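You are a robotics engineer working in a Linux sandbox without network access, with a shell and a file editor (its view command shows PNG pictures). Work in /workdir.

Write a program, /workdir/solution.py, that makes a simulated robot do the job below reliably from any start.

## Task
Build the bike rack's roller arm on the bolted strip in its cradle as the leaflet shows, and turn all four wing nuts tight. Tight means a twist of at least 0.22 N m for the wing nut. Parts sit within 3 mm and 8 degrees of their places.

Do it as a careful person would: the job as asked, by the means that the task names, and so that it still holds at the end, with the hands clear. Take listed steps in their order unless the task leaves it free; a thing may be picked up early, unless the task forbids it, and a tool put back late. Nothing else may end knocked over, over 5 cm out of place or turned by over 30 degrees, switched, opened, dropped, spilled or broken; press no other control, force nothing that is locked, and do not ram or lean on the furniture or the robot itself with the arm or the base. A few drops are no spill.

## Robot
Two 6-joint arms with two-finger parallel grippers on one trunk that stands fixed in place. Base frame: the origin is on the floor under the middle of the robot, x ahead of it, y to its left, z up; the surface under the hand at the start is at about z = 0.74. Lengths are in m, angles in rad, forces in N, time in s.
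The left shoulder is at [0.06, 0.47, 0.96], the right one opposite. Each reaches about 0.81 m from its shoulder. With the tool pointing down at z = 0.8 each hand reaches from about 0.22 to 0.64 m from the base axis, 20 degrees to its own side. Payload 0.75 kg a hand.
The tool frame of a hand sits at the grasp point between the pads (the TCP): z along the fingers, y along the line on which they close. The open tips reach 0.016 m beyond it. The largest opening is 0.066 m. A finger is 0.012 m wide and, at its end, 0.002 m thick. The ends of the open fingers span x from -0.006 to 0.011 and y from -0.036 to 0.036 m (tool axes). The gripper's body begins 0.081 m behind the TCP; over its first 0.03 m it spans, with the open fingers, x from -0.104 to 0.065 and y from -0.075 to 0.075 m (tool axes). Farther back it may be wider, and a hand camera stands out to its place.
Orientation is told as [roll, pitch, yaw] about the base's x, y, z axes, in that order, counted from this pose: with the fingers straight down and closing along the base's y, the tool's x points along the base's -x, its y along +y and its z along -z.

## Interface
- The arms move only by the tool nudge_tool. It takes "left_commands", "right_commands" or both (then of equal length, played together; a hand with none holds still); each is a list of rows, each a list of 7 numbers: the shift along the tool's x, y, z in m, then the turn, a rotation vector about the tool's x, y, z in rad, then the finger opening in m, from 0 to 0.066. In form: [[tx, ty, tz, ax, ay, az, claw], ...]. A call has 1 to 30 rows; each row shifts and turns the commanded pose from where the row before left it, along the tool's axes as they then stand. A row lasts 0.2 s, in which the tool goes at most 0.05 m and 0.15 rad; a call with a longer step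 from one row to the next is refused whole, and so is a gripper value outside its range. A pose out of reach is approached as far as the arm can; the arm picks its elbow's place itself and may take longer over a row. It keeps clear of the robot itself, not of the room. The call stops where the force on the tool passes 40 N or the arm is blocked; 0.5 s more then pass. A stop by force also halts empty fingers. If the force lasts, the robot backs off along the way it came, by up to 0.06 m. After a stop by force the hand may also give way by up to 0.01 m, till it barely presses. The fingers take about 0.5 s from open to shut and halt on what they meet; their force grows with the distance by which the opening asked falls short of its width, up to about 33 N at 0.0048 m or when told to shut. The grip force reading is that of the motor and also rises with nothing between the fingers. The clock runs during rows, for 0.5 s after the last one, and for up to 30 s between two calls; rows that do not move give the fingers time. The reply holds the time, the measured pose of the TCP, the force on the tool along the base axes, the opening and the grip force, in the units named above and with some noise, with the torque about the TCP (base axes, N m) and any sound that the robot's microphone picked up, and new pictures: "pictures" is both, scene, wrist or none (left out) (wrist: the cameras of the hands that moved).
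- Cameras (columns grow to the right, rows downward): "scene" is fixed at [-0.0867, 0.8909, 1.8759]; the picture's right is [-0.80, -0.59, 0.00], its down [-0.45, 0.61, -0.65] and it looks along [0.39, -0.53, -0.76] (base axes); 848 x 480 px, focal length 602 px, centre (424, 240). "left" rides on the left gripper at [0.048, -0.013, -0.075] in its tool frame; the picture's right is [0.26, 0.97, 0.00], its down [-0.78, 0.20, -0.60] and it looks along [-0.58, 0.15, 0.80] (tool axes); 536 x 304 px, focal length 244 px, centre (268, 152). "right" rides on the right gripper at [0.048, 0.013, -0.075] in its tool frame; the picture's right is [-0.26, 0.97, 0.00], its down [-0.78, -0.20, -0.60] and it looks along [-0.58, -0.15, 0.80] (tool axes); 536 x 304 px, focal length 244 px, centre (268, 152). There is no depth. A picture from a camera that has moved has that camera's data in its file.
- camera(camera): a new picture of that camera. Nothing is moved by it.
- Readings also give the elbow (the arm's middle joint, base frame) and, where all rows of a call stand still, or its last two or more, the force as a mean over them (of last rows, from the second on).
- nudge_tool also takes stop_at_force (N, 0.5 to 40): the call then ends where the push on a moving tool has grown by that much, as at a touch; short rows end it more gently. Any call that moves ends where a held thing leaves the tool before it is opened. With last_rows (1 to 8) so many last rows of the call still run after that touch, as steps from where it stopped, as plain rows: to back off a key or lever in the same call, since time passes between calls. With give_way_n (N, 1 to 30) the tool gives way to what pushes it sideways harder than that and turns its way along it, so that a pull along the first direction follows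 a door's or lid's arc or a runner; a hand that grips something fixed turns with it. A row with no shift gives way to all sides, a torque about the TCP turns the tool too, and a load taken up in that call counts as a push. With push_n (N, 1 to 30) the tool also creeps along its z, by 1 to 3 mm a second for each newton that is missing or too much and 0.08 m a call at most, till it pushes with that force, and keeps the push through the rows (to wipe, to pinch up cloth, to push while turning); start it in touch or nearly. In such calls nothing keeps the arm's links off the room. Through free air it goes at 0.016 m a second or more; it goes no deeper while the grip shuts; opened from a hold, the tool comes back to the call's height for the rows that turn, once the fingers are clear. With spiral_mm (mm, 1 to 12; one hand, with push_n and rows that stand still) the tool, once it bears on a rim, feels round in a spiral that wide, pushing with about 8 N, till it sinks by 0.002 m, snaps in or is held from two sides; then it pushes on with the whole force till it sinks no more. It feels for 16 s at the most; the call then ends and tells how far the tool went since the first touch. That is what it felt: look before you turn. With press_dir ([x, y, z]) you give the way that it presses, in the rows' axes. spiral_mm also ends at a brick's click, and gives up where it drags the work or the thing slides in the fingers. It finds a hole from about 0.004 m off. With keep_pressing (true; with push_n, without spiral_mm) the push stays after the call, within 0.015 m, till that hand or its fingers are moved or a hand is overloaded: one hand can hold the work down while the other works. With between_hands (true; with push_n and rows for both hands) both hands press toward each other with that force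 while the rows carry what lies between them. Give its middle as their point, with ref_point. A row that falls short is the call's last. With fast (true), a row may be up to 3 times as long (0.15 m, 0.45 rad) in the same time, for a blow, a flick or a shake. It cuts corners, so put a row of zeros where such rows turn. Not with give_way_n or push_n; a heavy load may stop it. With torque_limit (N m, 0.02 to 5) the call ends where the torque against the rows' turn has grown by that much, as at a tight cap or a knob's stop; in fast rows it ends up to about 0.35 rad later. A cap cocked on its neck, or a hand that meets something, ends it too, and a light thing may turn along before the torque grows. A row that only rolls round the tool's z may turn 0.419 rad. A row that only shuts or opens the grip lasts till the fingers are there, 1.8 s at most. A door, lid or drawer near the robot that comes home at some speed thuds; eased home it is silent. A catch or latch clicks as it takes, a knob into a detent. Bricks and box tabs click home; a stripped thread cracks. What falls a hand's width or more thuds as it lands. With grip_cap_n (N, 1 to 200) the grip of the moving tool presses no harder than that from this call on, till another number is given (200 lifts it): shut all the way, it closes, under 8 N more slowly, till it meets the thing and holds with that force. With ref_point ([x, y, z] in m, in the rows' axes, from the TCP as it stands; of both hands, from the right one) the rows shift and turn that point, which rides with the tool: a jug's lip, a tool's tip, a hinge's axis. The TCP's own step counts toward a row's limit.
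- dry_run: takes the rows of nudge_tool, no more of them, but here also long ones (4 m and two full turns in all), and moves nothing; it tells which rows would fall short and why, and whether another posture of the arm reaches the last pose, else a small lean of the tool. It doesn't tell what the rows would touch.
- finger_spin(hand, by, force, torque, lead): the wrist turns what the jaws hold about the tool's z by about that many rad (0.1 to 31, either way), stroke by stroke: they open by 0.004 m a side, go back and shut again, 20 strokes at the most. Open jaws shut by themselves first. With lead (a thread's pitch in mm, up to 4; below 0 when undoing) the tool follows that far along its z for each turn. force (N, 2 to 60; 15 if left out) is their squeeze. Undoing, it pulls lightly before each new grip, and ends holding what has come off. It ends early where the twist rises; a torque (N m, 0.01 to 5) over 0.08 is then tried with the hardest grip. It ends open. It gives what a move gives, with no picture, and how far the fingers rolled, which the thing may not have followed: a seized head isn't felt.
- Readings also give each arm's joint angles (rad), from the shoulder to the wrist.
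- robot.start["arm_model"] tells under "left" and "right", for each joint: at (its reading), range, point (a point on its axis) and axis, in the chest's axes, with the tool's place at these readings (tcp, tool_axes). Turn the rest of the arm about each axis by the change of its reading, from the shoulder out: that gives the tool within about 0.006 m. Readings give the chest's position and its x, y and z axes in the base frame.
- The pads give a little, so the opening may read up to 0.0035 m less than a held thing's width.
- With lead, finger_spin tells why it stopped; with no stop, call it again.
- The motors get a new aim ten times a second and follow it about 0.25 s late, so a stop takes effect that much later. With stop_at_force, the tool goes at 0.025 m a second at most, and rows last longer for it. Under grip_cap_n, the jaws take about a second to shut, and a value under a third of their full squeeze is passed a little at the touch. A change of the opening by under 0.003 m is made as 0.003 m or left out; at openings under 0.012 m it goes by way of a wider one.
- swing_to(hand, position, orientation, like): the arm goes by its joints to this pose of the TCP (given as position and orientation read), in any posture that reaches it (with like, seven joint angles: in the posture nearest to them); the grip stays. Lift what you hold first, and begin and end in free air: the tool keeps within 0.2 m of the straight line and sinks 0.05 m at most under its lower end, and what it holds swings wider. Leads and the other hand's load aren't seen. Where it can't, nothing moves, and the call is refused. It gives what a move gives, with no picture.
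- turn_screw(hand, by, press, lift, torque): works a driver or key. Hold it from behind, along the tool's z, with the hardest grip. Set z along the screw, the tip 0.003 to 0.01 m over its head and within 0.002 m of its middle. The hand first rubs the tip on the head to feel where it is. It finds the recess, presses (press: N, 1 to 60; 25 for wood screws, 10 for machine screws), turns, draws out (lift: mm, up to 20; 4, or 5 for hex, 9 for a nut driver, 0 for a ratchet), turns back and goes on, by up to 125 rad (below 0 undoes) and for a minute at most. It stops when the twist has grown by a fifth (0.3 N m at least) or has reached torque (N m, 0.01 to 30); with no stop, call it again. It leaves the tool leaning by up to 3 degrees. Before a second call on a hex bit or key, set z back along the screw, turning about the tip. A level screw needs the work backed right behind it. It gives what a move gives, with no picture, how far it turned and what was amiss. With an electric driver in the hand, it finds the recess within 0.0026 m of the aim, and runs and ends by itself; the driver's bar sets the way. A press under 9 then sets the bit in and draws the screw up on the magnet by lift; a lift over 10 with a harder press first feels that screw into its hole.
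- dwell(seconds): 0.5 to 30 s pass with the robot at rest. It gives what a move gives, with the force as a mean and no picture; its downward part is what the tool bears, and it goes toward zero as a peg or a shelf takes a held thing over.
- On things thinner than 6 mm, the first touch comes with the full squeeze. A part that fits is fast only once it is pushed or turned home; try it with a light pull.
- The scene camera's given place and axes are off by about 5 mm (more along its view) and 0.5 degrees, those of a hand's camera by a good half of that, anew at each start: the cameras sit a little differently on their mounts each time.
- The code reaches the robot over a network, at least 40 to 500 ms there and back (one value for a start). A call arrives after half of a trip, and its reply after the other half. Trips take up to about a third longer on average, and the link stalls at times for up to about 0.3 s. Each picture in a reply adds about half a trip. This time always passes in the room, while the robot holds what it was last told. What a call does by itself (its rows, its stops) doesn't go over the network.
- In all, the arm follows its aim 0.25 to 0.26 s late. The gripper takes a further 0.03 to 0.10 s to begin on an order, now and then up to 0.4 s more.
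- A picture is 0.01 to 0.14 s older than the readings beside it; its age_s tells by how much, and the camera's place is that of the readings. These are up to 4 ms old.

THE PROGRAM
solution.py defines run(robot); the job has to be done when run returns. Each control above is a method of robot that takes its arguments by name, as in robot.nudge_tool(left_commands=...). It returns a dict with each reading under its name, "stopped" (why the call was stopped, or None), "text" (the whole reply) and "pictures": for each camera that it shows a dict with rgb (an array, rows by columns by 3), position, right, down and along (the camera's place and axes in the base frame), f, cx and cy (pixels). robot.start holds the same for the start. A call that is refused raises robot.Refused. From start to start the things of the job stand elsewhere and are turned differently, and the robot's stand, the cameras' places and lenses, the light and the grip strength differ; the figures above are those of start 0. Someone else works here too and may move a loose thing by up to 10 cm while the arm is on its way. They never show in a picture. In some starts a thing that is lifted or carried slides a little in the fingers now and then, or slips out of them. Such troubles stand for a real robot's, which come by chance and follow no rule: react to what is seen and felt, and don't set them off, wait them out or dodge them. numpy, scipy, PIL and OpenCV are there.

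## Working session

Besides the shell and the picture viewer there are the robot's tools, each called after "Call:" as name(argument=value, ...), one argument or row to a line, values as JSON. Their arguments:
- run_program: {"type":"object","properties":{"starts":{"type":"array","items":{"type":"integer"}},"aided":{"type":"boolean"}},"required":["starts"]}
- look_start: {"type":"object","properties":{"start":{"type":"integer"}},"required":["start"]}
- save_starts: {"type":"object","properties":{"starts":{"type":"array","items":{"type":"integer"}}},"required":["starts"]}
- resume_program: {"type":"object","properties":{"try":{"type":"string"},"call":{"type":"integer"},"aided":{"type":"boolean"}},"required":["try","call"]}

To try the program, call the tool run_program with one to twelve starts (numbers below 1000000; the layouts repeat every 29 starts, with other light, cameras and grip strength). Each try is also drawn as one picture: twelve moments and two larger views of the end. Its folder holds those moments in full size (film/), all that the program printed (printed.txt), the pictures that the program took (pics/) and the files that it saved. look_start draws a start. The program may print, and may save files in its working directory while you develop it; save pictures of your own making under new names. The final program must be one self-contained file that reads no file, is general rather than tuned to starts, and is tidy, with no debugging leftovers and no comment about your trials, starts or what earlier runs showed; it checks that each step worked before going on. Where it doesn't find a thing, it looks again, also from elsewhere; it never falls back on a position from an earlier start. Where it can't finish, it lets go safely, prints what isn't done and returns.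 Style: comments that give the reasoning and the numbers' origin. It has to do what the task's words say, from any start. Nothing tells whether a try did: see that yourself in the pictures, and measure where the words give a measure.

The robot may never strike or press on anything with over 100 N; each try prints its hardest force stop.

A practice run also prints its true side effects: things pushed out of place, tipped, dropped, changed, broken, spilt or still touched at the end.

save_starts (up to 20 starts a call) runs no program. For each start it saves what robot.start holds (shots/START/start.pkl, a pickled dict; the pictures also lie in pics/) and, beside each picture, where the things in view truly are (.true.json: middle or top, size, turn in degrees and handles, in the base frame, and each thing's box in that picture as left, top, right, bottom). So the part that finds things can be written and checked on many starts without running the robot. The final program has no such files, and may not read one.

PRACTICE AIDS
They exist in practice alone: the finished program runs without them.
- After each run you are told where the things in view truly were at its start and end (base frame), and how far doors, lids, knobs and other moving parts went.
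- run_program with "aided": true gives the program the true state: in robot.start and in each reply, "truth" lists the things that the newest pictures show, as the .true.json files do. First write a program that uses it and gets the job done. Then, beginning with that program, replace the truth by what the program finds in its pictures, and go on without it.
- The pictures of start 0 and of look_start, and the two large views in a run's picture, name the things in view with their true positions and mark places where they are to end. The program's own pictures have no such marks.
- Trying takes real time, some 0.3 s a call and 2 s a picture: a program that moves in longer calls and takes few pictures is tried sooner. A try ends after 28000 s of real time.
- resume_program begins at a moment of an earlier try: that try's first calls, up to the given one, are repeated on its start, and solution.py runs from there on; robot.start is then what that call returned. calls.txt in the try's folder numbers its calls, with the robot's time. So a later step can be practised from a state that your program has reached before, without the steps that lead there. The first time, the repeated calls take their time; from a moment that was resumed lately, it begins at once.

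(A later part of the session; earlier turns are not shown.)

```bash
cd /workdir; cat src/11_work.py
```

```text
# ---------------------------------------------------------------- taking parts and setting them on bolts

SUPPLY = {WASHER: 4, ROLLER: 2, SHORT: 2, PULLEY: 1, LONG: 1, NUT: 4}
APPROACH = 0.045        # the last look at a part is from this far short of the grasp
GENTLE = 10             # N
SIDES = np.array([far * heading(angle) for far in (0.03, 0.042) for angle in np.arange(12) * np.pi / 6])


def upright(pose):
    """The pose turned about its own place until its z is plumb, with the same end up."""
    if abs(pose.R[2, 1]) > 0.9:
        return Pose(pose.p, axes(UP, np.cross(UP, pose.R[:, 0])))
    return Pose(pose.p, axes(np.sign(pose.z[2] + 1e-9) * UP, pose.R[:, 1]))


def yaw_of(pose):
    return np.arctan2(pose.R[1, 0], pose.R[0, 0])


class Fitter:
    """The steps with single parts. Each one looks before it acts and checks afterward."""

    def __init__(self, world):
        self.world = world
        self.cradle_lost = False
        self.in_vain = []       # where a part was expected and not seen

    def make_way(self, arm):
        for other in self.world.arms:
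            if other is not arm:
                self.world.park(other)

    def tour(self, arm, sights, distance):
        """Views of points, each with the hand's facing and tilt, from this distance or as much farther as is safe."""
        world, views = self.world, []
        self.make_way(arm)
        for point, facing, tilt in sights:
            poses = (look_pose(arm, point, facing, distance + more, tilt, lowest=0.82)
                     for more in np.arange(0, 0.13, 0.03))
            pose = next((pose for pose in poses if pose and world.clearance(arm, pose[None], OPEN)[0] > 0.02), None)
            if pose:
                arm.opening = OPEN
                world.go(arm, pose)
                views.append(look(arm))
        return views

    def settle(self, part):
        """Takes out what a fit adds to a part that plainly stands or lies on something level."""
        pose = part.pose
        if abs(pose.z[2]) > 0.99:
            pose = upright(pose)
        elif abs(pose.z[2]) < 0.1:
            pose = Pose(pose.p, axes(pose.z * [1, 1, 0], pose.R[:, 1]))
        skin = pose.out(part.kind.skin)
        under = (skin[:, 2] - self.world.floor(skin)).min()
        part.pose = pose.shifted(-under * UP) if -0.006 < under < 0.0025 else pose
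        return part

    def find(self, kind, views, middle, reach):
        """Adds the parts of a kind that these views show and that aren't known yet.
        Every close look that was in vain counts against a place."""
        world = self.world
        if not views or not self.missing(kind):
            return
        world.bench.adjust(views, (4, 2), (CRADLE, LEFT_BOARD, RIGHT_BOARD), arms=False, moved=())
        wanted = dict.fromkeys(SUPPLY, 0) | {kind: self.missing(kind) + 1}
        found = [part for raised in (False, True)
                 for part in Search(world, views, raised).parts(wanted, middle, reach, world.loose)]
        for part in found:
            part.score -= 0.07 * sum(norm(part.pose.p - place) < 0.015 for place in self.in_vain)
        for part in sorted(found, key=lambda part: -part.score):
            on_bolt = min(norm((part.pose.p - world.bolt(index).p)[:2]) for index in range(4)) < 0.008
            known = any(norm(part.pose.p - other.pose.p) < 0.015 for other in world.loose)
            if part.score > 0.3 and self.missing(kind) and not on_bolt and not known:
                dbg("found", kind.name, at=part.pose, score=part.score)
                world.loose.append(self.settle(part))

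    def missing(self, kind):
        return SUPPLY[kind] - sum(part.kind is kind for part in self.world.loose + sum(self.world.stacks, []))

    def seek_near(self, kind, point, views=()):
        """Looks round a place where a part was last seen, adding to the views that there are of it."""
        arm = min(self.world.arms, key=lambda arm: norm(arm.shoulder - point))
        sights = [(np.r_[point[:2] + (x, y), 0.755], facing, 0) for x, y, facing in
                  ((-0.07, 0, 0), (0.05, 0, 0), (0, 0.05, -1.2 * arm.sign), (0, -0.05, 0.9 * arm.sign))]
        self.find(kind, [*views, *self.tour(arm, sights, 0.25)], point, (0.15, 0.15))

    def seek_everywhere(self, kind, round_number=1):
        """Looks all over the table; each round does so with the hand turned otherwise."""
        middle = self.world.cradle.pose.p
        for arm in self.world.arms:
            if self.missing(kind):
                sights = [(middle + (x, arm.sign * y, 0.755), -0.6 * arm.sign * ((k + round_number) % 3), 0)
                          for k, y in enumerate((0.56, 0.44, 0.32, 0.2, 0.06))
                          for x in (-0.17, -0.06, 0.06, 0.17)[::1 - 2 * (k % 2)]]
                self.find(kind, self.tour(arm, sights, 0.25), middle + (0, 0.33 * arm.sign, 0), (0.27, 0.36))

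    def find_strip(self, pose, other):
        """Finds a strip within 0.14 m of its last pose, apart from the other strip:
        in a map of the pale wood, then by its edges. Gives its pose and the views."""
        last, other = (np.r_[known.p[:2], yaw_of(known)] for known in (pose, other))
        views = []
        for arm in self.world.arms:
            sights = [(pose.p + (x, arm.sign * y, 0), facing * arm.sign, 0.1)
                      for x, y, facing in ((-0.03, 0.3, 0), (0.03, 0.24, -1.2), (0, 0.07, 0))]
            views += self.tour(arm, sights, 0.3)
        pale = mosaic(views, View.pale, pose.p[2] + STRIP[2] / 2)
        pale *= (beyond(last, STRIP) < 0.14) & (beyond(other, STRIP) > 0.005)
        x, y, yaw = best_rectangle(pale, STRIP, last[2] + np.arange(-0.6, 0.61, 0.015))
        fit = Fit(Body(STRIP_SHAPE, Pose((x, y, pose.p[2]), about(2, yaw))), views,
                  [slide(0.005, np.eye(3)), twist(0.02, np.eye(3))], sum(self.world.stacks, []))
        dbg("strip found", share=fit.share, count=fit.count, was=pose, now=fit.pose)
        if fit.share < 0.35:
            raise Trouble("a strip is not to be seen")
        return fit.pose, views

    def find_cradle(self):
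        """Finds the loose cradle anew, after it may have been pushed."""
        world = self.world
        last = world.bolted.pose.shifted(((BUILT_TOP if world.strip_on else STRIP_TOP) - STRIP[2] / 2) * UP)
        found, views = self.find_strip(last, Pose() if world.strip_on else world.top_strip.pose)
        world.move_cradle(found.p - last.p, yaw_of(found) - yaw_of(last), last.p)
        # The stacks may hide the strip's ends. Its place along its length shows better in what
        # stands on it and round it.
        frame = world.bolted.pose
        stacked = [Solid(frame.into(part.pose.out(solid.corners)))
                   for part in sum(world.stacks, []) for solid in part.shape.solids]
        marks = Shape(stacked + BOLTED_SHAPE.solids[1:] + fixture_shape(CRADLE, ["stop"]), spacing=0.004)
        fits = [Fit(Body(marks, frame @ Pose((0, y, 0))), views, [slide(0.002)], [world.top_strip], 100, 2)
                for y in np.arange(-0.06, 0.061, 0.006)]
        dbg("cradle", shares=[fit.share for fit in fits], off=max(fits, key=lambda fit: fit.share).pose.p - frame.p)
        world.move_cradle(max(fits, key=lambda fit: fit.share).pose.p - frame.p, 0, frame.p)
        self.cradle_lost = False

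    def recognise(self, part, view):
        """Fits a loose part to a close view. Tells whether it is there."""
        kind, raised = part.kind, self.world.on_shelf(part.pose.p)
        search = Search(self.world, [view], raised)
        others = [other for other in self.world.loose if other is not part and norm(other.pose.p - part.pose.p) < 0.1]
        unsure = [slide(0.003), slide(0.0007, [UP]), twist(0.12), twist(0.06, np.eye(3)[:2])]
        fits = [Fit(part, [view], unsure, others)]
        if kind is NUT or search.judge(kind, fits[0], [view]) < 0.5:        # it may lie otherwise than was thought
            rival = Search(self.world, [view] + part.views, raised).part_at(kind, part.pose.p, others)
            fits += [Fit(rival, [view], unsure, others)] if rival else []
        # Steel mirrors the table at some angles; from this close, a good outline is proof enough.
        scores = [max(search.judge(kind, fit, [view]), fit.share - 0.2) - 0.03 * k for k, fit in enumerate(fits)]
        dbg("recognise", kind.name, scores=scores, shares=[fit.share for fit in fits], was=part.pose, now=[fit.pose for fit in fits])
        if max(scores) > 0.3:
            part.pose, part.views = fits[np.argmax(scores)].pose, [view] + part.views[:3]
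            self.settle(part)
        return max(scores) > 0.3

    def check(self, part, view):
        """Whether a loose part is still there; if not, it is sought nearby."""
        if self.recognise(part, view):
            return True
        self.world.loose.remove(part)
        self.in_vain.append(part.pose.p)
        self.seek_near(part.kind, part.pose.p)
        return False

    def come_near(self, move):
        """Takes a last look at a part from close by.
        Gives the tool's pose on it, or None if it lies otherwise than was planned for."""
        world, part, arm = self.world, move.part, move.arm
        planned = part.pose @ move.grasp
        approach = backed(planned, APPROACH)
        self.make_way(arm)
        Hands(arm).grip(OPEN if world.clearance(arm, approach[None], OPEN)[0] > 0.008 else opening_for(move.width))
        world.go(arm, approach)
        if not self.check(part, look(arm)):
            return None
        tool = part.pose @ move.grasp
        if norm(tool.p - planned.p) > 0.005 or norm(turn_vector(tool.R @ planned.R.T)) > 0.2:
            part.failures += 0.1
            return None
        return tool

    def drag(self, move):
        """Presses the shut fingertips on a part with a few newtons, and draws it over the table."""
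        part, arm, hands = move.part, move.arm, Hands(move.arm)
        shift, tool = move.stop.p - part.pose.p, self.come_near(move)
        if tool:
            part.failures, part.dragged = part.failures + 0.3, unit(shift)
            hands.grip(0)
            hands.creep([tool], tool.z)
            # The fingertips may bear on the part already; in free air, the joints' friction reads as up to 5 N.
            steps, sink = np.linspace(0, 1, 8)[:, None], 0.007 * ramp(-arm.force[2], -14, -5) * UP
            hands.follow([tool.shifted(np.vstack([-steps * sink, steps * shift - sink]))])
            part.pose = part.pose.shifted((arm.pose.p - tool.p) * [1, 1, 0])
            dbg("dragged", off=arm.pose.p - tool.p, force=arm.force)
            hands.line([backed(arm.pose, APPROACH).shifted(0.005 * UP)], 0.015)
            hands.grip(OPEN)
            self.check(part, look(arm))

    def take(self, move):
        """Picks a part up. Tells False if a new plan is needed."""
        world, part, arm, hands = self.world, move.part, move.arm, Hands(move.arm)
        tool, opening = self.come_near(move), opening_for(move.width)
        if not tool:
            return False
        approach = arm.pose
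        # Fingers that have missed a part were most likely too high.
        tool = world.on_floor(tool.shifted(-0.002 * (part.failures >= 1) * UP), opening)[0]
        part.failures += 1
        hands.grip(opening)
        hands.creep([tool], tool.z)
        if world.on_floor(tool.shifted(-0.0015 * UP), opening)[1] > 0:      # the arm's height is unsure by that much
            hands.touch_down()
        off = tool.into(arm.pose.p)
        dbg("at grasp", off=off, tool=tool)
        if norm(off) > 0.005:
            hands.line([approach])
            raise Trouble(f"the fingers met something on their way to a {part.kind.name}")
        # A lying nut offers the pads only the thin edges of its wings, and the full squeeze would flip it out.
        hands.grip(0, GENTLE if part.kind is NUT and move.stop else 200)
        dbg("closed", width=arm.width, expected=move.width)
        # The pads give by up to 3.5 mm; an eight-sided part is 3 mm wider over its corners;
        # a wing may turn flat between them.
        width = arm.width
        if not (EMPTY if move.width == WING_WIDTH else move.width - 0.0045) < width < move.width + 0.004:
            hands.grip(opening)
            hands.line([approach])
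            raise Trouble(f"the fingers closed to {width:.4f} m on a {part.kind.name}")
        world.loose.remove(part)
        held = arm.pose.inv() @ part.pose
        arm.held = Part(part.kind, Pose(held.p * [1, 0, 1] + move.grasp.inv().p * [0, 1, 0], move.grasp.R.T))
        arm.held.failures, arm.held.stops = part.failures - 1, part.stops
        hands.shift(0.012 * UP, 0.006)
        hands.shift(0.03 * UP)
        return True

    def fit_held(self, arm, view, size=1.0):
        """Finds how the part sits in the fingers, and tells whether it shows there. They centre it and square it
        to their faces; it may slide and swivel between them."""
        held, tool = arm.held, view.tool
        body, (x, y, z) = Body(held.shape, tool @ held.pose), tool.R.T
        unsure = [slide(0.003 * size, [x, z]), slide(0.0004, [y]), twist(0.13 * size, [y]), twist(0.03, [x, z])]
        if held.kind in STRIP_ENDS.values():      # both hands keep it level, but it may roll between the fingers
            x, y, z = body.pose.R.T
            unsure = [slide(0.003 * size, [y, z]), slide(0.0015 * size, [x]),
                      twist(0.1 * size, [y]), twist(0.015, [x, z])]
        if held.kind.sides < 12:
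            unsure.append(twist(0.15 * size, [body.pose.z]))
        fit = Fit(body, [view], unsure)
        dbg("held", held.kind.name, share=fit.share, count=fit.count, was=held.pose, now=tool.inv() @ fit.pose)
        if fit.share > 0.35:
            held.pose = tool.inv() @ fit.pose
        return fit.share > 0.35 or (size < 2.5 and self.fit_held(arm, view, 2.5))

    def see_held(self, arm, size=1.0):
        view = look(arm)
        if not self.fit_held(arm, view, size):
            raise Trouble(f"the {arm.held.kind.name} does not sit in the fingers as it should")
        return view

    def hiding(self, view):
        """What may stand between the camera and a bolt."""
        held = view.arm.held
        return sum(self.world.stacks, []) + ([Body(held.shape, view.tool @ held.pose)] if held else [])

    def fit_site(self, index, view, guess, size):
        """Fits a bolt and the strip round it to a view, close to a guess."""
        unsure = [slide(size), slide(size, [UP]), twist(6 * size, np.eye(3)[:2]), twist(10 * size)]
        return Fit(Body(BOLT_SITES[self.world.strip_on][index], guess), [view], unsure, self.hiding(view))

    def fit_bolt(self, index, view):
        """How surely (up to 1) a view shows a bolt within 12 mm of where it is thought to be, and the pose of its top.
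        The strip's long edges fit anywhere along it, so the bolt's end is sought first, on its own."""
        guess = self.world.bolt(index)

        def fit_end(pose, size):
< truncated lines 275-302 >
...) * np.pi / 3)
        points = np.vstack([ring - depth * UP for depth in (0, 0, 0.003, 0.007, 0.013, 0.02)])
        local = camera.into(points)
        seen = (np.abs(local[:, :2]) < local[:, 2:] * [1.0, 0.58]).all(1)
        for body in (Body(arm.held.shape, tool @ arm.held.pose), Body(fingers_shape(round(arm.width, 3)), tool)):
            seen &= ~body.hides(camera.p, points)
        return seen.mean() - norm(local[0])

    def glimpse_bolt(self, hands, tools, which, index, used):
        """Right over a bolt, the part hides its end. So the hands step aside from these poses,
        for one of them to see it. `used` keeps a cost for each side, so that every look is from another."""
        world, arm = self.world, hands.arms[which]
        carried = [world.top_strip] * (len(tools) > 1)
        score = np.array([self.bolt_in_sight(arm, tools[which].shifted(side), index) for side in SIDES])
        score -= 2 * norm(SIDES) + used
        for holder, tool in zip(hands.arms, tools):
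            aside = tool.shifted(SIDES - 0.002 * UP)
            gap = world.clearance(holder, aside, holder.width, holder.held, carried)
            score[(holder.room(aside) < -0.03) | (gap < 0.005)] -= 10
        side = SIDES[score.argmax()]
        used += 0.25 * (norm(SIDES - side) < 0.02)
        if carried:
            hands.line([tool.shifted(side) for tool in tools], 0.015)
        else:
            world.go(arm, tools[0].shifted(side))
        return self.see_bolt(index, self.see_held(arm))

    def thread(self, hands, indices, tool_axes):
        """Brings the hole under each hand over its bolt and presses it on.
        Gives the bolts' poses as the hands see them, and how far the part has gone on."""
        world, arms, kind = self.world, hands.arms, hands.arms[0].held.kind
        bolts = [world.bolt(index) for index in indices]
        # As it begins to sink, the arm drifts ahead by a millimetre or so.
        # The aim allows for that, and more after a miss.
        leads = np.tile([-0.0006, 0, 0], (len(arms), 1))

        def over(height, shifts=0 * leads):
            """The tools' poses with the part upright, its underside this high over the bolt's tip."""
            rise = (BOLT_TIP - BOLT_TOP + height + kind.length / 2) * UP
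            return [upright(Pose(bolt.p + shift + rise, turned @ arm.held.pose.R)) @ arm.held.pose.inv()
                    for arm, bolt, turned, shift in zip(arms, bolts, tool_axes, shifts)]

        def offsets(bolts):
            return np.array([(arm.pose @ arm.held.pose).p - bolt.p for arm, bolt in zip(arms, bolts)])

        def measure():
            """How far the part's underside is below the tips (0 if it is beside one or askew),
            and each hole's offset."""
            for arm in arms:
                self.see_held(arm)
            offs, tilt = offsets(bolts), max(angle_between(arm.pose.R @ arm.held.pose.z, UP) for arm in arms)
            depth, aside = BOLT_TIP - BOLT_TOP + kind.length / 2 - offs[:, 2].max(), norm(offs[:, :2]).max()
            dbg("pressed", kind.name, depth=depth, off=offs, tilt=tilt)
            # A nut has under 2 mm of play. One that seems farther off may hang on the tip's flank,
            # and must be deeper to count.
            depth -= 0.0022 * ramp(aside, 0.002, 0.003) * (kind is NUT)
            return depth * (aside < 0.005 and tilt < 0.25), offs * [1, 1, 0]

        used, unseen = np.zeros((len(arms), len(SIDES))), 0
        for _ in range(7):
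            seen = [self.glimpse_bolt(hands, over(0.018), k, index, used[k]) for k, index in enumerate(indices)]
            # The top strip's holes are as far apart as the bolts, so along it both hands must see the same offset.
            dbg("glimpse", spread=1e3 * np.ptp(offsets(seen) @ world.bolted.pose.R[:, 1]) if all(seen) else -1)
            if not all(seen) or np.ptp(offsets(seen) @ world.bolted.pose.R[:, 1]) > 0.004:
                unseen += 1
                self.cradle_lost = unseen > 2
                if self.cradle_lost:
                    raise Trouble("a bolt is not to be seen where it was")
                continue
            bolts = seen
            hands.line(over(0.018), 0.012)
            hands.creep(over(0.008), -UP)
            fits = [self.fit_site(index, self.see_held(arm, 0.4), bolt, 0.0006)
                    for arm, index, bolt in zip(arms, indices, bolts)]
            dbg("second", share=[fit.share for fit in fits], off=[fit.pose.p - bolt.p for fit, bolt in zip(fits, bolts)])
            bolts = [fit.pose if fit.share > 0.5 else bolt for fit, bolt in zip(fits, bolts)]
            hands.creep(over(0.003), -UP)
            dbg("before", off=offsets(bolts))
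            # A part that misses stops within 2 mm of the tip's height; a nut that fits, 5 to 8 mm under it. In between,
            # the hole's rim is on the tip's flank, and a further push takes it on. Pushed hard, a nut spins out of the
            # fingers.
            push, least, most = (0.013, 0.0045, 0.0095) if kind is NUT else (0.015, 0.0055, 0.03)
            hands.press(push, over(0.003, leads))
            depth, offs = measure()
            if 0.002 < depth < least and (len(arms) == 1 or norm(offs).max() < 0.0015):
                hands.press(push - 0.009, [pose.shifted(-0.5 * off) for pose, off in zip(hands.poses, offs)])
                depth, offs = measure()
            if least < depth < most:
                return bolts, depth
            leads = np.clip(leads - 0.2 * offs, -0.002, 0.002)
            hands.shift(0.028 * UP, 0.008)
        raise Trouble(f"the {kind.name} does not go onto its bolt")

    def set_on(self, arm, index):
        """Threads the held part on a bolt, lowers it and lets go."""
        world, held, hands, kind = self.world, arm.held, Hands(arm), arm.held.kind
        ends = [held.pose] + [held.pose @ Pose(R=about(0, np.pi))] * (kind is not NUT)
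        settings = [Planner(world, kind, index).setting(arm, end.inv()) for end in ends]
        end = np.argmin([setting[0] for setting in settings])
        cost, tool_axes, lowest = settings[end]
        if cost == NO_WAY:
            raise Trouble(f"the {kind.name} sits in the fingers so that it can't be set on its bolt")
        held.pose = ends[end]
        (bolt,), depth = self.thread(hands, [index], [tool_axes])
        if BOLT_TIP - depth > lowest + 0.003 and kind is not NUT:
            hands.lower(BOLT_TIP - depth - lowest - 0.001)
        turned = arm.pose.R @ held.pose.R
        arm.held = None
        hands.grip(opening_for(kind.width))
        self.rise(arm, bolt.p[2] + (0.026 if kind is NUT else 0.018))
        hands.grip(OPEN)
        if not self.is_seated(kind, index, look(arm), bolt, [turned]) and not self.seek_on_bolt(kind, index):
            raise Trouble(f"the {kind.name} is not to be seen on its bolt")

    def rise(self, arm, height):
        """Straight up, until the fingertips are at this height."""
        for _ in range(3):
            rise = height - arm.pose.out(hand_points(arm, arm.width)[0])[:, 2].min()
            if rise > 0.003:
                Hands(arm).shift(rise * UP, 0.015)

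    def fit_nut(self, index, guess, views, height, lean):
        """How surely some views show a nut on a bolt (0: not at all), and its pose.
        `height` and `lean` tell how unsure those are."""
        world, best, pose = self.world, 0, guess
        unsure = [slide(0.0015), slide(height, [UP]), twist(0.2), twist(lean, np.eye(3)[:2])]
        yaws, pivot = np.arange(9) * np.pi / 9, np.r_[guess.p[:2], STRIP_TOP - STRIP[2]]
        # The bolted strip can rock in its cradle by 0.1 rad, which moves a nut by 13 mm. Sought that widely,
        # the wings also fit the strip's edges, so such a fit needs a higher score.
        widely = (-0.1, -0.066, -0.033, 0.033, 0.066, 0.1)
        for rocks, turns, least in (([0], [0], 0.45), ([0], yaws[1:], 0.5), (widely, yaws, 0.6)):
            starts = [guess.turned(yaw * UP).turned(rock * world.bolted.pose.R[:, 1], pivot)
                      for yaw in turns for rock in rocks]
            fit = max((Fit(Part(NUT, start), views, unsure, [world.bolted]) for start in starts),
                      key=lambda fit: fit.share)
            off = fit.pose.p - guess.p
            score = nut_score(fit, views) * (abs(off[2]) < 0.005 and norm(off[:2]) < 0.015)
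            dbg("nut", index, len(views), share=fit.share, score=score, was=guess, now=fit.pose, height=fit.pose.out(NUT_FOOT)[2] - BUILT_TOP)
            if score > max(least, best + 0.04):
                best, pose = score, fit.pose
            if best > SURE_NUT:
                world.note_bolt(index, pose.out(NUT_FOOT))
                break
        return best, pose

    def is_seated(self, kind, index, view, bolt, turns):
        """Whether a view shows such a part, turned in one of these ways, as the next one on a bolt.
        If so, it is noted."""
        world = self.world
        place = bolt.p + (world.seat(index, kind) + kind.length / 2 - BOLT_TOP) * UP
        starts = [upright(Pose(place, turned)) for turned in turns]
        if kind is NUT:         # it sits loosely on the thread's start until it is turned, and may lean
            score, pose = self.fit_nut(index, starts[0], [view], 0.002, 0.1)
            seated, place = score > SURE_NUT, np.r_[pose.p[:2], place[2]]
        else:
            unsure = [slide(0.001), slide(0.002, [UP]), twist(0.15), twist(0.02, np.eye(3)[:2])]
            fits = [Fit(Part(kind, start), [view], unsure, world.stacks[index] + [world.bolted]) for start in starts]
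            fit = max(fits, key=lambda fit: fit.share)
            dbg("seat", kind.name, share=fit.share, count=fit.count, was=Pose(place, fit.pose.R), now=fit.pose)
            seated, pose = fit.share > 0.4 and abs(fit.pose.p[2] - place[2]) < 0.004, fit.pose
        if seated:
            world.stacks[index].append(Part(kind, Pose(place, pose.R)))
        return seated

    def seek_on_bolt(self, kind, index):
        """Looks from other sides whether such a part is the next one on a bolt.
        If not, it may have fallen beside it."""
        bolt = self.world.bolt(index)
        arm = min(self.world.arms, key=lambda arm: norm(arm.shoulder - bolt.p))
        point = np.r_[bolt.p[:2], self.world.seat(index, kind) + kind.length / 2]
        turns = about(2, np.arange(0, 2 * np.pi / kind.sides, 0.3))
        views = self.tour(arm, [(point, facing * arm.sign, 0.15) for facing in (0, -1.2)], 0.17)
        if any(self.is_seated(kind, index, view, self.see_bolt(index, view) or bolt, turns) for view in views):
            return True
        self.seek_near(kind, bolt.p, views)
        return False

    def put_down(self, arm, stop):
        """Lays the held part on the table, and looks how it has come to lie."""
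        world, held, hands = self.world, arm.held, Hands(arm)
        kind, opening = held.kind, opening_for(arm.width + 0.002)
        tool = stop @ held.pose.inv()
        world.go(arm, tool.shifted(0.03 * UP))
        # A pinched nut may have swivelled beyond telling. No harm: the soft arm feels the table.
        self.fit_held(arm, look(arm))
        # The tool keeps its planned axes and sinks until the part or a fingertip is on the table.
        down = resting(kind, stop.p * [1, 1, 0] + TABLE * UP, tool.R @ held.pose.R)
        tool = world.on_floor(down @ held.pose.inv(), opening)[0]
        hands.creep([tool.shifted(0.004 * UP)], -UP)
        hands.press(0.005)
        pose = arm.pose @ held.pose
        arm.held = None
        hands.grip(opening)
        if kind is NUT and pose.z[2] > 0.72:
            pose = upright(Pose(pose.out(NUT_FOOT) - NUT_FOOT, pose.R))
        part = Part(kind, resting(kind, pose.p * [1, 1, 0] + TABLE * UP, pose.R))
        part.failures, part.stops = held.failures, held.stops + 1
        world.loose.append(part)
        hands.line([backed(arm.pose, APPROACH).shifted(0.005 * UP)], 0.015)
        hands.grip(OPEN)
        self.check(part, look(arm))

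    def empty(self, arm):
        """Lays what a hand holds on the free table. Tells whether it held anything."""
        held = arm.held
        if arm.holds():
            self.rise(arm, max(arm.pose.p[2], TABLE + 0.04))
            stop = any_stop(self.world, arm, held.kind, held.pose.inv())
            if stop is None:
                raise Trouble(f"there is no free place for the {held.kind.name}")
            held.failures += 0.5
            self.put_down(arm, stop)
            return True
        if arm.opening == 0:
            Hands(arm).grip(opening_for(arm.width))
        self.rise(arm, arm.pose.p[2] + 0.01)
        return False

    def recover(self, arm, kind, index):
        """After trouble, empties the hand and finds out where the part is now."""
        last = arm.pose.p
        if not self.empty(arm) and self.missing(kind):
            if norm((last - self.world.bolt(index).p)[:2]) < 0.03:
                self.seek_on_bolt(kind, index)
            else:
                self.seek_near(kind, last)

    def bring(self, kind, index):
        """Gets a part of this kind onto a bolt."""
        world, count, arm = self.world, len(self.world.stacks[index]), None
        searches = 0
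        for _ in range(25):
            try:
                if arm:
                    self.recover(arm, kind, index)
                if self.cradle_lost:
                    self.find_cradle()
                    if self.missing(kind):
                        self.seek_on_bolt(kind, index)
                if len(world.stacks[index]) > count:
                    return
                arm, move = None, Planner(world, kind, index).plan([part for part in world.loose if part.kind is kind])
                if move.part is None:
                    searches += 1
                    if searches > 3:
                        break
                    world.loose = [part for part in world.loose if part.kind is not kind]
                    self.seek_everywhere(kind, searches)
                    # A part that is nowhere on the table may be on the bolt after all,
                    # and this elsewhere than was thought.
                    self.cradle_lost = not any(part.kind is kind for part in world.loose)
                    continue
                dbg("move", kind.name, index, move.arm.side, cost=move.cost, at=move.part.pose, stop=move.stop, tool=move.part.pose @ move.grasp)
                arm = move.arm
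                if move.width == 0:
                    self.drag(move)
                elif self.take(move):
                    if move.stop:
                        self.put_down(arm, move.stop)
                    else:
                        self.set_on(arm, index)
                        return
                arm = None
            except Trouble as trouble:
                print(f"Trying again: {trouble}.")
                dbg("trouble", str(trouble))
        raise Trouble(f"no {kind.name} could be brought onto bolt {index + 1}")
```

```bash
cd /workdir; cat src/03_arm.py
```

```text
# ---------------------------------------------------------------- the arms

LINK_TO_TOOL = np.array([[0.0, 0, 1], [0, 1, 0], [-1, 0, 0]])
# Joints: azimuth, shoulder, elbow, forearm roll, wrist pitch, spin. Plans keep inside these limits:
# the arm model's ranges less a margin, the elbow short of straight, the wrist off its singular pose.
JOINT_LOW = np.array([-2.0, -1.1, 0.52, -2.2, 0.25, -2.85])
JOINT_HIGH = np.array([2.0, 1.17, 2.85, 2.2, 2.1, 2.85])
# A joint stands still until its motor's torque passes its friction. FRICTION (N m) is a little less
# than that torque as the readings show it; the shoulder's grows with the wrist's reach (N m per m,
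# sinking and rising). GIVE (rad per N m) is the lag of a joint behind its aim.
FRICTION = np.array([0.2, 0.0, 0.7, 0.06, 0.15, 0.025])
SHOULDER_FRICTION = (2.0, 4.3)
GIVE = np.array([0.004, 0.007, 0.004, 0.02, 0.012, 0.035])
# What the motors' readings don't show, with its expected size: joint offsets (6), sag of shoulder,
# elbow, forearm roll and wrist per metre of lever (4), the shoulder's place (3), and the camera's
# turn (3) and shift (3) on its mount.
ERROR_SIZE = np.array([0.03, 0.03, 0.03, 0.07, 0.07, 0.08, 0.02, 0.02, 0.08, 0.08,
                       0.002, 0.001, 0.005, 0.005, 0.005, 0.005, 0.0022, 0.0018, 0.003])


def joint_room(q):
    return np.minimum(q - JOINT_LOW, JOINT_HIGH - q).min(-1)


class Arm:
    """One arm: its kinematics, its latest readings, and moves to true (calibrated) tool poses."""

    def __init__(self, robot, side):
        self.robot, self.side = robot, side
        self.sign = 1 if side == "left" else -1
        model = robot.start["arm_model"][side]
        point = np.array(model["point"])
        self.shoulder = point[1] + robot.start["chest position"]
        upper = point[3] - point[1]
        self.upper, self.fore = norm(upper), norm(point[5] - point[3])
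        self.hand = norm(model["tcp"] - point[5])
        self.bend = np.arctan2(np.copysign(norm(upper[:2]), upper[0]), upper[2]) - model["at"][1]
        self.error = np.zeros(len(ERROR_SIZE))
        self.opening = OPEN
        self.held = None                # the part in the fingers, with its pose in the tool's axes
        self.read(robot.start)
        self.mount = self.reading.inv() @ camera_pose(robot.start["pictures"][side])

    def chain(self, q):
        """The tool's pose, and each joint's axis and a point on it."""
        azimuth, lift, elbow, roll, pitch, spin = np.moveaxis(q, -1, 0)
        base = about(2, azimuth)
        fore = base @ about(1, lift + elbow - np.pi / 2)
        rolled = fore @ about(0, roll)
        hand = rolled @ about(1, pitch)
        mid = self.shoulder + self.upper * (base @ about(1, lift + self.bend))[..., 2]
        wrist = mid + self.fore * fore[..., 0]
        tool = Pose(wrist + self.hand * hand[..., 0], hand @ about(0, spin) @ LINK_TO_TOOL)
        top = 0 * mid + self.shoulder
        axis = [base[..., 2], base[..., 1], base[..., 1], fore[..., 0], rolled[..., 1], hand[..., 0]]
        return tool, np.stack(axis, -2), np.stack([top, top, mid, wrist, wrist, wrist], -2)

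    def forward(self, q):
        return self.chain(q)[0]

    def inverse(self, pose):
        """Joint angles with the elbow up; a pose out of reach gives a straight elbow."""
        w = pose.p - self.hand * pose.z - self.shoulder
        far, azimuth = norm(w), np.arctan2(w[..., 1], w[..., 0])
        fold = np.arccos(np.clip((far ** 2 - self.upper ** 2 - self.fore ** 2) / (2 * self.upper * self.fore), -1, 1))
        lift = (np.arctan2(norm(w[..., :2]), w[..., 2]) - self.bend
                - np.arctan2(self.fore * np.sin(fold), self.upper + self.fore * np.cos(fold)))
        elbow = fold + self.bend
        fore = about(2, azimuth) @ about(1, lift + elbow - np.pi / 2)
        m = np.swapaxes(fore, -1, -2) @ pose.R @ LINK_TO_TOOL.T
        return np.stack([azimuth, lift, elbow, np.arctan2(m[..., 1, 0], -m[..., 2, 0]),
                         np.arccos(np.clip(m[..., 0, 0], -1, 1)), np.arctan2(m[..., 0, 1], m[..., 0, 2])], -1)

    def joint_error(self, q, error):
        tool, axis, point = self.chain(q)
        # The weight of the hand acts about 0.12 m behind the TCP.
        lever = dot(np.cross((tool.p - 0.12 * tool.z)[..., None, :] - point, -UP), axis)
        sag = lever[..., 1:5] * error[..., 6:10]
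        return error[..., :6] + np.pad(sag, [(0, 0)] * (sag.ndim - 1) + [(1, 1)])

    def true_pose(self, q, error=None):
        """Where the tool really is when the motors read q."""
        error = self.error if error is None else error
        return self.forward(q + self.joint_error(q, error)).shifted(error[..., 10:13])

    def true_mount(self, error=None):
        error = self.error if error is None else error
        return Pose(self.mount.p + error[..., 16:19], self.mount.R @ turn(error[..., 13:16]))

    def motors_for(self, pose):
        q = self.inverse(pose.shifted(-self.error[10:13]))
        return q - self.joint_error(q, self.error)

    def room(self, pose):
        """How far (rad) the nearest joint is inside its limits at this pose; below 0: out of reach."""
        return joint_room(self.inverse(pose) - self.error[:6])

    def read(self, reply):
        get = lambda name: np.array(reply[f"{self.side}_{name}"], float)
        self.reply = reply
        self.reading = Pose(get("position"), Rotation.from_euler("xyz", get("orientation")).as_matrix() @ TOOL_DOWN)
        self.q = self.inverse(self.reading)
        self.force, self.torque = get("force"), get("wrist_torque")
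        self.width = float(get("width"))
        return reply

    @property
    def pose(self):
        return self.true_pose(self.q)

    def motor_torques(self):
        """The torque left in each motor beyond the weight: the force reading belongs to the three
        joints that carry the wrist, the torque reading to the wrist's own."""
        _, axis, point = self.chain(self.q)
        return np.r_[np.cross(axis[:3], point[3] - point[:3]) @ self.force, axis[3:] @ self.torque]

    def aims(self, path):
        """Aims for a path of motor angles: each joint is led by what its friction takes up."""
        held, lead, last, out = self.motor_torques(), np.zeros(6), self.q, []
        for q in path:
            way, friction = np.sign(q - last), FRICTION.copy()
            reach = norm(self.chain(q)[2][3, :2] - self.shoulder[:2])
            friction[1] = reach * SHOULDER_FRICTION[int(way[1] < 0)]
            moves = np.abs(q - last) > 0.001
            lead = np.where(moves, way * GIVE * np.maximum(friction + way * held, 0), lead)
            last = np.where(moves, q, last)
            out.append(q + lead)
        return self.forward(np.array(out))

    def rows_to(self, aims):
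        rows, last = [], self.reading
        for k in range(len(aims.p)):
            step = last.inv() @ aims[k]
            count = int(max(norm(step.p) / 0.048, norm(turn_vector(step.R)) / 0.145)) + 1
            for i in range(count):
                small = Pose().toward(step, i / count).inv() @ Pose().toward(step, (i + 1) / count)
                rows.append([*small.p, *turn_vector(small.R), self.opening])
            last = aims[k]
        return rows

    def still(self, count):
        return [[0.0] * 6 + [self.opening]] * count

    def send(self, rows, **options):
        return play({self: rows}, **options)

    def holds(self):
        """Whether the fingers still have their part. After a stop, they need a moment to tell."""
        if self.held:
            with contextlib.suppress(Trouble):
                self.send(self.still(5))
        return self.held is not None

    def joint_path(self, start, end):
        dense = self.forward(start + np.linspace(0, 1, 11)[:, None] * (end - start))
        span = max(norm(np.diff(dense.p, axis=0)).max() / 0.04,
                   norm(turn_vector(dense.R[1:] @ np.swapaxes(dense.R[:-1], 1, 2))).max() / 0.13)
        count = int(10 * span) + 1
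        return start + np.arange(1, count + 1)[:, None] / count * (end - start)

    def follow(self, path):
        self.send(self.rows_to(self.aims(path)))

    def swing(self, goal):
        """A move straight in the joints, which never runs into a joint's limit on the way."""
        self.follow(self.joint_path(self.q, self.motors_for(goal)))


def play(rows, may_stop=False, **options):
    """Plays each arm's rows, 30 to a call. A stop is trouble unless it is expected; then it is told."""
    count = max(map(len, rows.values()))
    for k in range(0, count, 30):
        commands = {arm.side + "_commands": np.array(own + arm.still(count - len(own)))[k:k + 30].tolist()
                    for arm, own in rows.items()}
        reply = next(iter(rows)).robot.nudge_tool(**commands, **options)
        for arm in rows:
            arm.read(reply)
        for arm in rows:
            if arm.held and arm.width < EMPTY:
                lost, arm.held = arm.held, None
                raise Trouble(f"the {lost.kind.name} has slipped out of the {arm.side} hand")
        if reply["stopped"] and not may_stop:
            raise Trouble(f"a move was stopped: {reply['stopped']}")
        if reply["stopped"]:
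            break
    return reply["stopped"]


class Hands:
    """Fine moves of one hand, or of both with one thing between them. Goals are lists of poses, one for each hand."""

    def __init__(self, *arms):
        self.arms = arms

    @property
    def poses(self):
        return [arm.pose for arm in self.arms]

    def grip(self, opening, force=200):
        for arm in self.arms:
            arm.opening = float(opening)
        play({arm: arm.still(1) for arm in self.arms}, grip_cap_n=force)

    def tied(self, goals, turn_too=False):
        """Two hands on one thing can't change their distance or turn on their own, and must not keep trying to."""
        if len(self.arms) == 1 or self.arms[0].held is None:
            return goals
        (a, b), apart = self.poses, goals[0].p - goals[1].p
        stretch = (norm(apart) - norm(a.p - b.p)) * unit(apart) / 2
        return [Pose(goal.p + way * stretch, goal.R if turn_too else pose.R)
                for goal, pose, way in zip(goals, (a, b), (-1, 1))]

    def follow(self, paths):
        play({arm: arm.rows_to(arm.aims(arm.motors_for(path))) for arm, path in zip(self.arms, paths)})

    def line(self, goals, step=0.025):
        """A straight move, `step` metres to a row."""
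        pairs = list(zip(self.poses, self.tied(goals, turn_too=True)))
        count = 1 + int(max(max(norm(goal.p - here.p) / step, norm(turn_vector(goal.R @ here.R.T)) / 0.11)
                            for here, goal in pairs))
        self.follow([here.toward(goal, np.arange(1, count + 1) / count) for here, goal in pairs])

    def shift(self, shift, step=0.025):
        self.line([pose.shifted(shift) for pose in self.poses], step)

    def creep(self, goals, ways):
        """Comes up to the goals along `ways` in ever shorter steps, each of which also corrects the error across. It
        never goes back: joints that keep their direction follow within 0.6 mm, whereas one that reverses lags by
        millimetres."""
        ways = np.broadcast_to(ways, (len(goals), 3))
        for _ in range(5):
            aims = self.tied(goals)
            ahead = dot([aim.p - pose.p for aim, pose in zip(aims, self.poses)], ways).max()
            if ahead < 0.0015:
                break
            short = 0.4 * ahead if ahead > 0.005 else 0
            self.line([aim.shifted(-short * way) for aim, way in zip(aims, ways)], 0.008)

    def press(self, distance, starts=None, step=0.002):
        """Sinks in one slow stroke, from the start poses if they are given, and tells how far each hand fell short.
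        The soft arm presses with about 0.6 N for each millimetre of that."""
        starts = self.tied(starts or self.poses)
        drops = np.linspace(0, distance, int(distance / step) + 2)[1:, None] * UP
        self.follow([start.shifted(-drops) for start in starts])
        return np.array([pose.p[2] - start.p[2] + distance for pose, start in zip(self.poses, starts)])

    def touch_down(self):
        """Feels for the table up to 3 mm below. In free air, the joints' friction reads as up to 5 N.
        It then only eases the motors: a step back up would make the hand jump."""
        arm = self.arms[0]
        for _ in range(2):
            if arm.force[2] < 7:
                self.press(0.0015)
        if arm.force[2] > 9:
            arm.send(arm.rows_to(arm.forward(arm.q + 0.4 * GIVE * arm.motor_torques())[None]))

    def lower(self, distance):
        """Sinks in several strokes, until it is there or held up."""
        starts, count = self.poses, int(distance / 0.016) + 1
        for k in range(count):
            short = self.press(distance / count, [start.shifted(-k * distance / count * UP) for start in starts], 0.006)
            if short.max() > 0.005:
                break
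        return short + (count - 1 - k) * distance / count


def camera_pose(picture):
    return Pose(picture["position"], axes(picture["along"], picture["down"]))
```

```bash
cd /workdir; cat src/14_run.py; grep -n "def any_stop" -A45 src/09_plan.py; cat off.py | head -80
```

```text
# ---------------------------------------------------------------- the job

def prepare(arms):
    """Surveys the table, from other viewpoints if need be, and notes the loose parts."""
    for offset in (0, 0.03, 0.06):
        try:
            world, views = survey(arms, offset)
            break
        except Trouble as trouble:
            print(f"Looking again: {trouble}.")
    else:
        raise Trouble("the cradle, the peg boards and the leaflet could not all be found")
    fitter = NutFitter(world)
    world.loose = [fitter.settle(part) for part in Search(world, views).parts(SUPPLY, world.cradle.pose.p, (0.3, 0.63))]
    return fitter


def let_go(fitter):
    """Puts down whatever the hands still hold, and takes them out of the way."""
    world = fitter.world
    if any(arm.held and arm.held.kind in STRIP_ENDS.values() for arm in world.arms):
        fitter.lay_back()
    for arm in world.arms:
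        fitter.empty(arm)
        world.park(arm)


def run(robot):
    steps = [(f"{kind.name} on bolt {index + 1}", NutFitter.bring, (kind, index)) for kind, index in sum(STACKING, [])]
    steps.append(("top strip on the bolts", NutFitter.set_strip, ()))
    steps += [(f"wing nut tight on bolt {index + 1}", NutFitter.fasten, (index,)) for index in NUT_ORDER]
    steps.append(("last check of the wing nuts", NutFitter.recheck, ()))
    fitter = None
    try:
        fitter = prepare([Arm(robot, side) for side in ("left", "right")])
        while steps:
            _, step, arguments = steps[0]
            dbg("state", fitter.world, _)
            step(fitter, *arguments)
            steps.pop(0)
        print("The roller arm is built and its four wing nuts are tight.")
    except (Trouble, robot.Refused) as trouble:
        print(f"Giving up: {trouble}. Not done: {', '.join(step[0] for step in steps)}.")
    try:
        if fitter:
            let_go(fitter)
    except (Trouble, robot.Refused) as trouble:
        print(f"The hands could not be taken clear: {trouble}.")
55:def any_stop(world, arm, kind, grasp):
56-    """A pose on the free table for a part in this grasp, with the fingers about upright. None if there is none."""
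57-    turned = TOOL_DOWN @ grasp.R.T
58-    if kind is NUT and turned[2, 2] < -0.8:     # on its head: leaning, so that it falls onto its side
59-        turned = turn(0.5 * np.sign(turned[2, 0] + 1e-9) * turned[:, 1]) @ turned
60-    elif kind is NUT:       # on its foot, if a lean of the hand gets it there
61-        leaning = about(1, np.linspace(-0.7, 0.7, 9)) @ turned
62-        turned = leaning[leaning[:, 2, 2].argmax()] if leaning[:, 2, 2].max() > 0.85 else turned
63-    else:                   # on its end or on its side, whichever is nearer
64-        z = turned[:, 2]
65-        turned = axes(z * ([0, 0, 1] if abs(z[2]) > 0.6 else [1, 1, 0]), turned[:, 1])
66-    stops = [resting(kind, foot, about(2, yaw) @ turned)
67-             for foot in world.free_spots(0.05) for yaw in np.arange(8) * np.pi / 4]
68-    # A lying nut is taken from its wings' side, so these should point sideways, to the nearer shoulder.
69-    cost = np.array([table_cost(arm, stop @ grasp) + abs(norm(stop.p - arm.shoulder) - 0.47)
70-                     - (kind is NUT) * stop.z[1] * np.sign(stop.p[1]) for stop in stops])
71-    clear = (stops[k] for k in np.argsort(cost) if cost[k] < NO_WAY
72-             and world.clearance(arm, (stops[k] @ grasp).shifted(0.01 * UP)[None], opening_for(kind.width))[0] > 0.004)
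73-    return next(clear, None)
74-
75-
76-class Grasps:
77-    """All ways to hold a kind of part, as tool poses in the part's axes. The fingers always close across the
78-    hole's axis, so that the hole stays free; a nut is held by its wing tips. A `style` is a lean of the fingers
79-    against that axis with a place of the pads on the part. Turns of the part multiply each style."""
80-
81-    def __init__(self, kind):
82-        end = kind.length / 2
83-        # A hold: the height on the part, the place on the pads (the tool's x and z) that meets it there, and a cost.
84-        if kind is NUT:
85-            holds = [(0.005, PAD_X + x, z, 0.0) for x in (-0.0025, 0, 0.0025) for z in (0.0125, 0.0095, 0.0065)]
86-        elif end < 0.01:
87-            holds = [(0.0, PAD_X, 0.0135, 0.3), (0.0, PAD_X, 0.0105, 0.0)]
88-        else:
89-            upper = max(end - 0.014, 0.003)
90-            holds = [(upper, PAD_X, 0.002, 0.0), (upper, PAD_X, 0.008, 0.15),
91-                     (upper, PAD_X, 0.012, 0.7), (end - 0.008, PAD_X, 0.008, 0.35)]
92-        leans = np.radians(np.arange(-120, 121, 7.5))
93-        lean, height, x, z, cost = np.array([(lean, *hold) for lean in leans for hold in holds]).T
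94-        tool = about(1, -lean) @ TOOL_DOWN
95-        self.styles = Pose(height[:, None] * UP - apply(tool, np.c_[x, 0 * x, z]), tool)
96-        if kind is NUT:     # lying on one wing, a nut is askew by 18 degrees; friction holds it so
97-            turns = about(2, np.add.outer([0, np.pi], [-0.3, -0.15, 0, 0.15, 0.3]).ravel())
98-        else:
99-            turns = about(2, np.linspace(0, 2 * np.pi, 8 if kind.sides == 8 else 36, endpoint=False))
100-            turns = np.vstack([turns, about(0, np.pi) @ turns])
# offline harness: rebuilds arms and views from a log
import pickle,glob,time
for f in sorted(glob.glob('/workdir/src/*.py')): exec(compile(open(f).read(),f,'exec'))
from dev import tile
np.set_printoptions(precision=4,suppress=True,linewidth=190)
class Fake: pass
def replay(d):
    L=pickle.load(open(d+'/log.pkl','rb')); r=Fake(); r.start=L[0][2]
    arms=[Arm(r,s) for s in('left','right')]; V=[]; T={}
    for i,(n,kw,rep) in enumerate(L):
        if 'left_position' in rep:
            for a in arms: a.read(rep)
        for t in rep.get('truth',[]): T[(t['name'],tuple(t['centre']))]=t
        for a in arms:
            if i and a.side in rep.get('pictures',{}):
                v=View(a,rep['pictures'][a.side]); v.call=i; v.truth=rep.get('truth'); V.append(v)
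    return L,arms,V,list(T.values())
def wire(im,v,P,col=(255,0,255),s=1,closed=True):
    if (v.camera.into(P)[:,2]<.01).any(): return
    cv2.polylines(im,[np.round(((v.project(P)+.5)*s-.5)*16).astype(np.int32)],closed,col,1,cv2.LINE_AA,4)
def dots(im,uv,col=(255,0,255),s=1):
    for u in uv: cv2.circle(im,tuple(np.round((u+.5)*s-.5).astype(int)),0,col,-1)
def load(d,state):
    """views of a resumed run, with the calibration of an earlier one"""
    S=pickle.load(open(state+'/state.pkl','rb')); L=pickle.load(open(d+'/log.pkl','rb'))
    r=Fake(); r.start=pickle.load(open('/workdir/shots/%d/start.pkl'%(int(state.split('_start')[1])),'rb'))
    arms=[Arm(r,s) for s in('left','right')]; V=[]
    for a,e in zip(arms,S['errors']): a.error=e
    for i,(n,kw,rep) in enumerate(L):
        if 'left_position' in rep:
            for a in arms: a.read(rep)
        for a in arms:
            if i and a.side in rep.get('pictures',{}):
                v=View(a,rep['pictures'][a.side]); v.call=i; v.truth=rep.get('truth'); V.append(v)
    B=Bench(arms); B.ends=True; B.places=S['places']; B.bleed=S['bleed']
    return arms,B,Pose(*S['G']),V
def show(v,bodies,at,half=40,s=4,cols=((255,0,255),(0,255,0),(0,255,255))):
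    c=np.round(v.project(at)).astype(int); M=np.float32([[s,0,-(c[0]-half)*s+(s-1)/2],[0,s,-(c[1]-half)*s+(s-1)/2]])
    im=cv2.warpAffine(np.ascontiguousarray(v.rgb),M,(2*half*s,2*half*s),flags=cv2.INTER_CUBIC)
    for k,b in enumerate(bodies):
        uv=v.project(b.pose.out(b.shape.points[b.shape.contour(b.pose.into(v.camera.p))]))
        for u in uv[sample(v.free,uv)>.5]: cv2.circle(im,tuple(np.round(M@[*u,1]).astype(int)),1 if s>3 else 0,cols[k%len(cols)],-1)
    return np.ascontiguousarray(im[::-1,::-1])
def mm(v): return np.round(np.array(v)*1e3,1)
KINDS={'nylon washer':WASHER,'rack roller':ROLLER,'short spacer':SHORT,'long spacer':LONG,'rope pulley':PULLEY,'wing nut':NUT}
def survey_dir(s): return glob.glob('/workdir/runs/01[789]_start%d'%s)[0]
def cal(s,pics=True):
    """calibrated survey of layout s: arms, bench, views, truth (centres in my frame)"""
    d=survey_dir(s); S=pickle.load(open(d+'/state.pkl','rb')); c='/workdir/cache/%d.pkl'%s
    import os
    if not os.path.exists(c):
        L,arms,V,T=replay(d); B=Bench(arms); B.ends=True; B.places=S['places']; B.bleed=S['bleed']
        for a,e in zip(arms,S['errors']): a.error=e
        for v in V: v.update()
        B.adjust(V,(3,2),arms=False,moved=())
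        for a in arms: a.robot=None; a.reply=None
        G=Pose(*S['G'])
        for t in T: t['true']=t['centre']; t['centre']=G.out(t['centre'])
        os.makedirs('/workdir/cache',exist_ok=True)
        pickle.dump(dict(T=T,views=[(v.arm.side,v.width,v.q,v.play,v.rgb,v.f,v.centre) for v in V],start={k:v for k,v in L[0][2].items()}),open(c,'wb'))
    C=pickle.load(open(c,'rb')); r=Fake(); r.start=C['start']; arms=[Arm(r,x) for x in('left','right')]
    for a,e in zip(arms,S['errors']): a.error=e; a.q=a.motors_for(Pose((0.27,0.47*a.sign,1.05),TOOL_DOWN))
    B=Bench(arms); B.ends=True; B.places=S['places']; B.bleed=S['bleed']; V=[]
    for side,w,q,play,rgb,f,c in C['views'] if pics else ():
        a=arms[side=='right']; cam=a.forward(q)@a.mount; a.width=w
        v=View(a,dict(position=cam.p,along=cam.z,down=cam.R[:,1],rgb=rgb,f=f,cx=c[0]+.5,cy=c[1]+.5)); v.play=play; v.update(); V.append(v)
    return arms,B,V,C['T']
exec(open('/workdir/exp/common.py').read().replace('def mm','def _mm'))
def dbg(*a,**k): pass
class Run:
    """a logged run: .at(call) sets the arms' readings; .view(call); .world(call)"""
    def __init__(s,name):
        s.d=sorted(glob.glob('/workdir/runs/%s*'%name))[0]; s.L=pickle.load(open(s.d+'/log.pkl','rb')); s.D,s.S=pickle.load(open(s.d+'/dbg.pkl','rb'))
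        r=Fake(); r.start=s.L[0][2]
        if 'left' not in r.start.get('pictures',{}) or 'arm_model' not in r.start: r.start=pickle.load(open(sorted(glob.glob('/workdir/runs/*_start%s/log.pkl'%s.d.split('_start')[1]))[0],'rb'))[0][2]
        s.arms=[Arm(r,x) for x in('left','right')]
        if s.S: s.world(s.S[0][0])
    def world(s,call): s.W=world_of([st for c,_,st in s.S if c<=call][-1],s.arms); s.at(call); return s.W
    def at(s,c):
        for a in s.arms: a.read(s.L[c][2])
```

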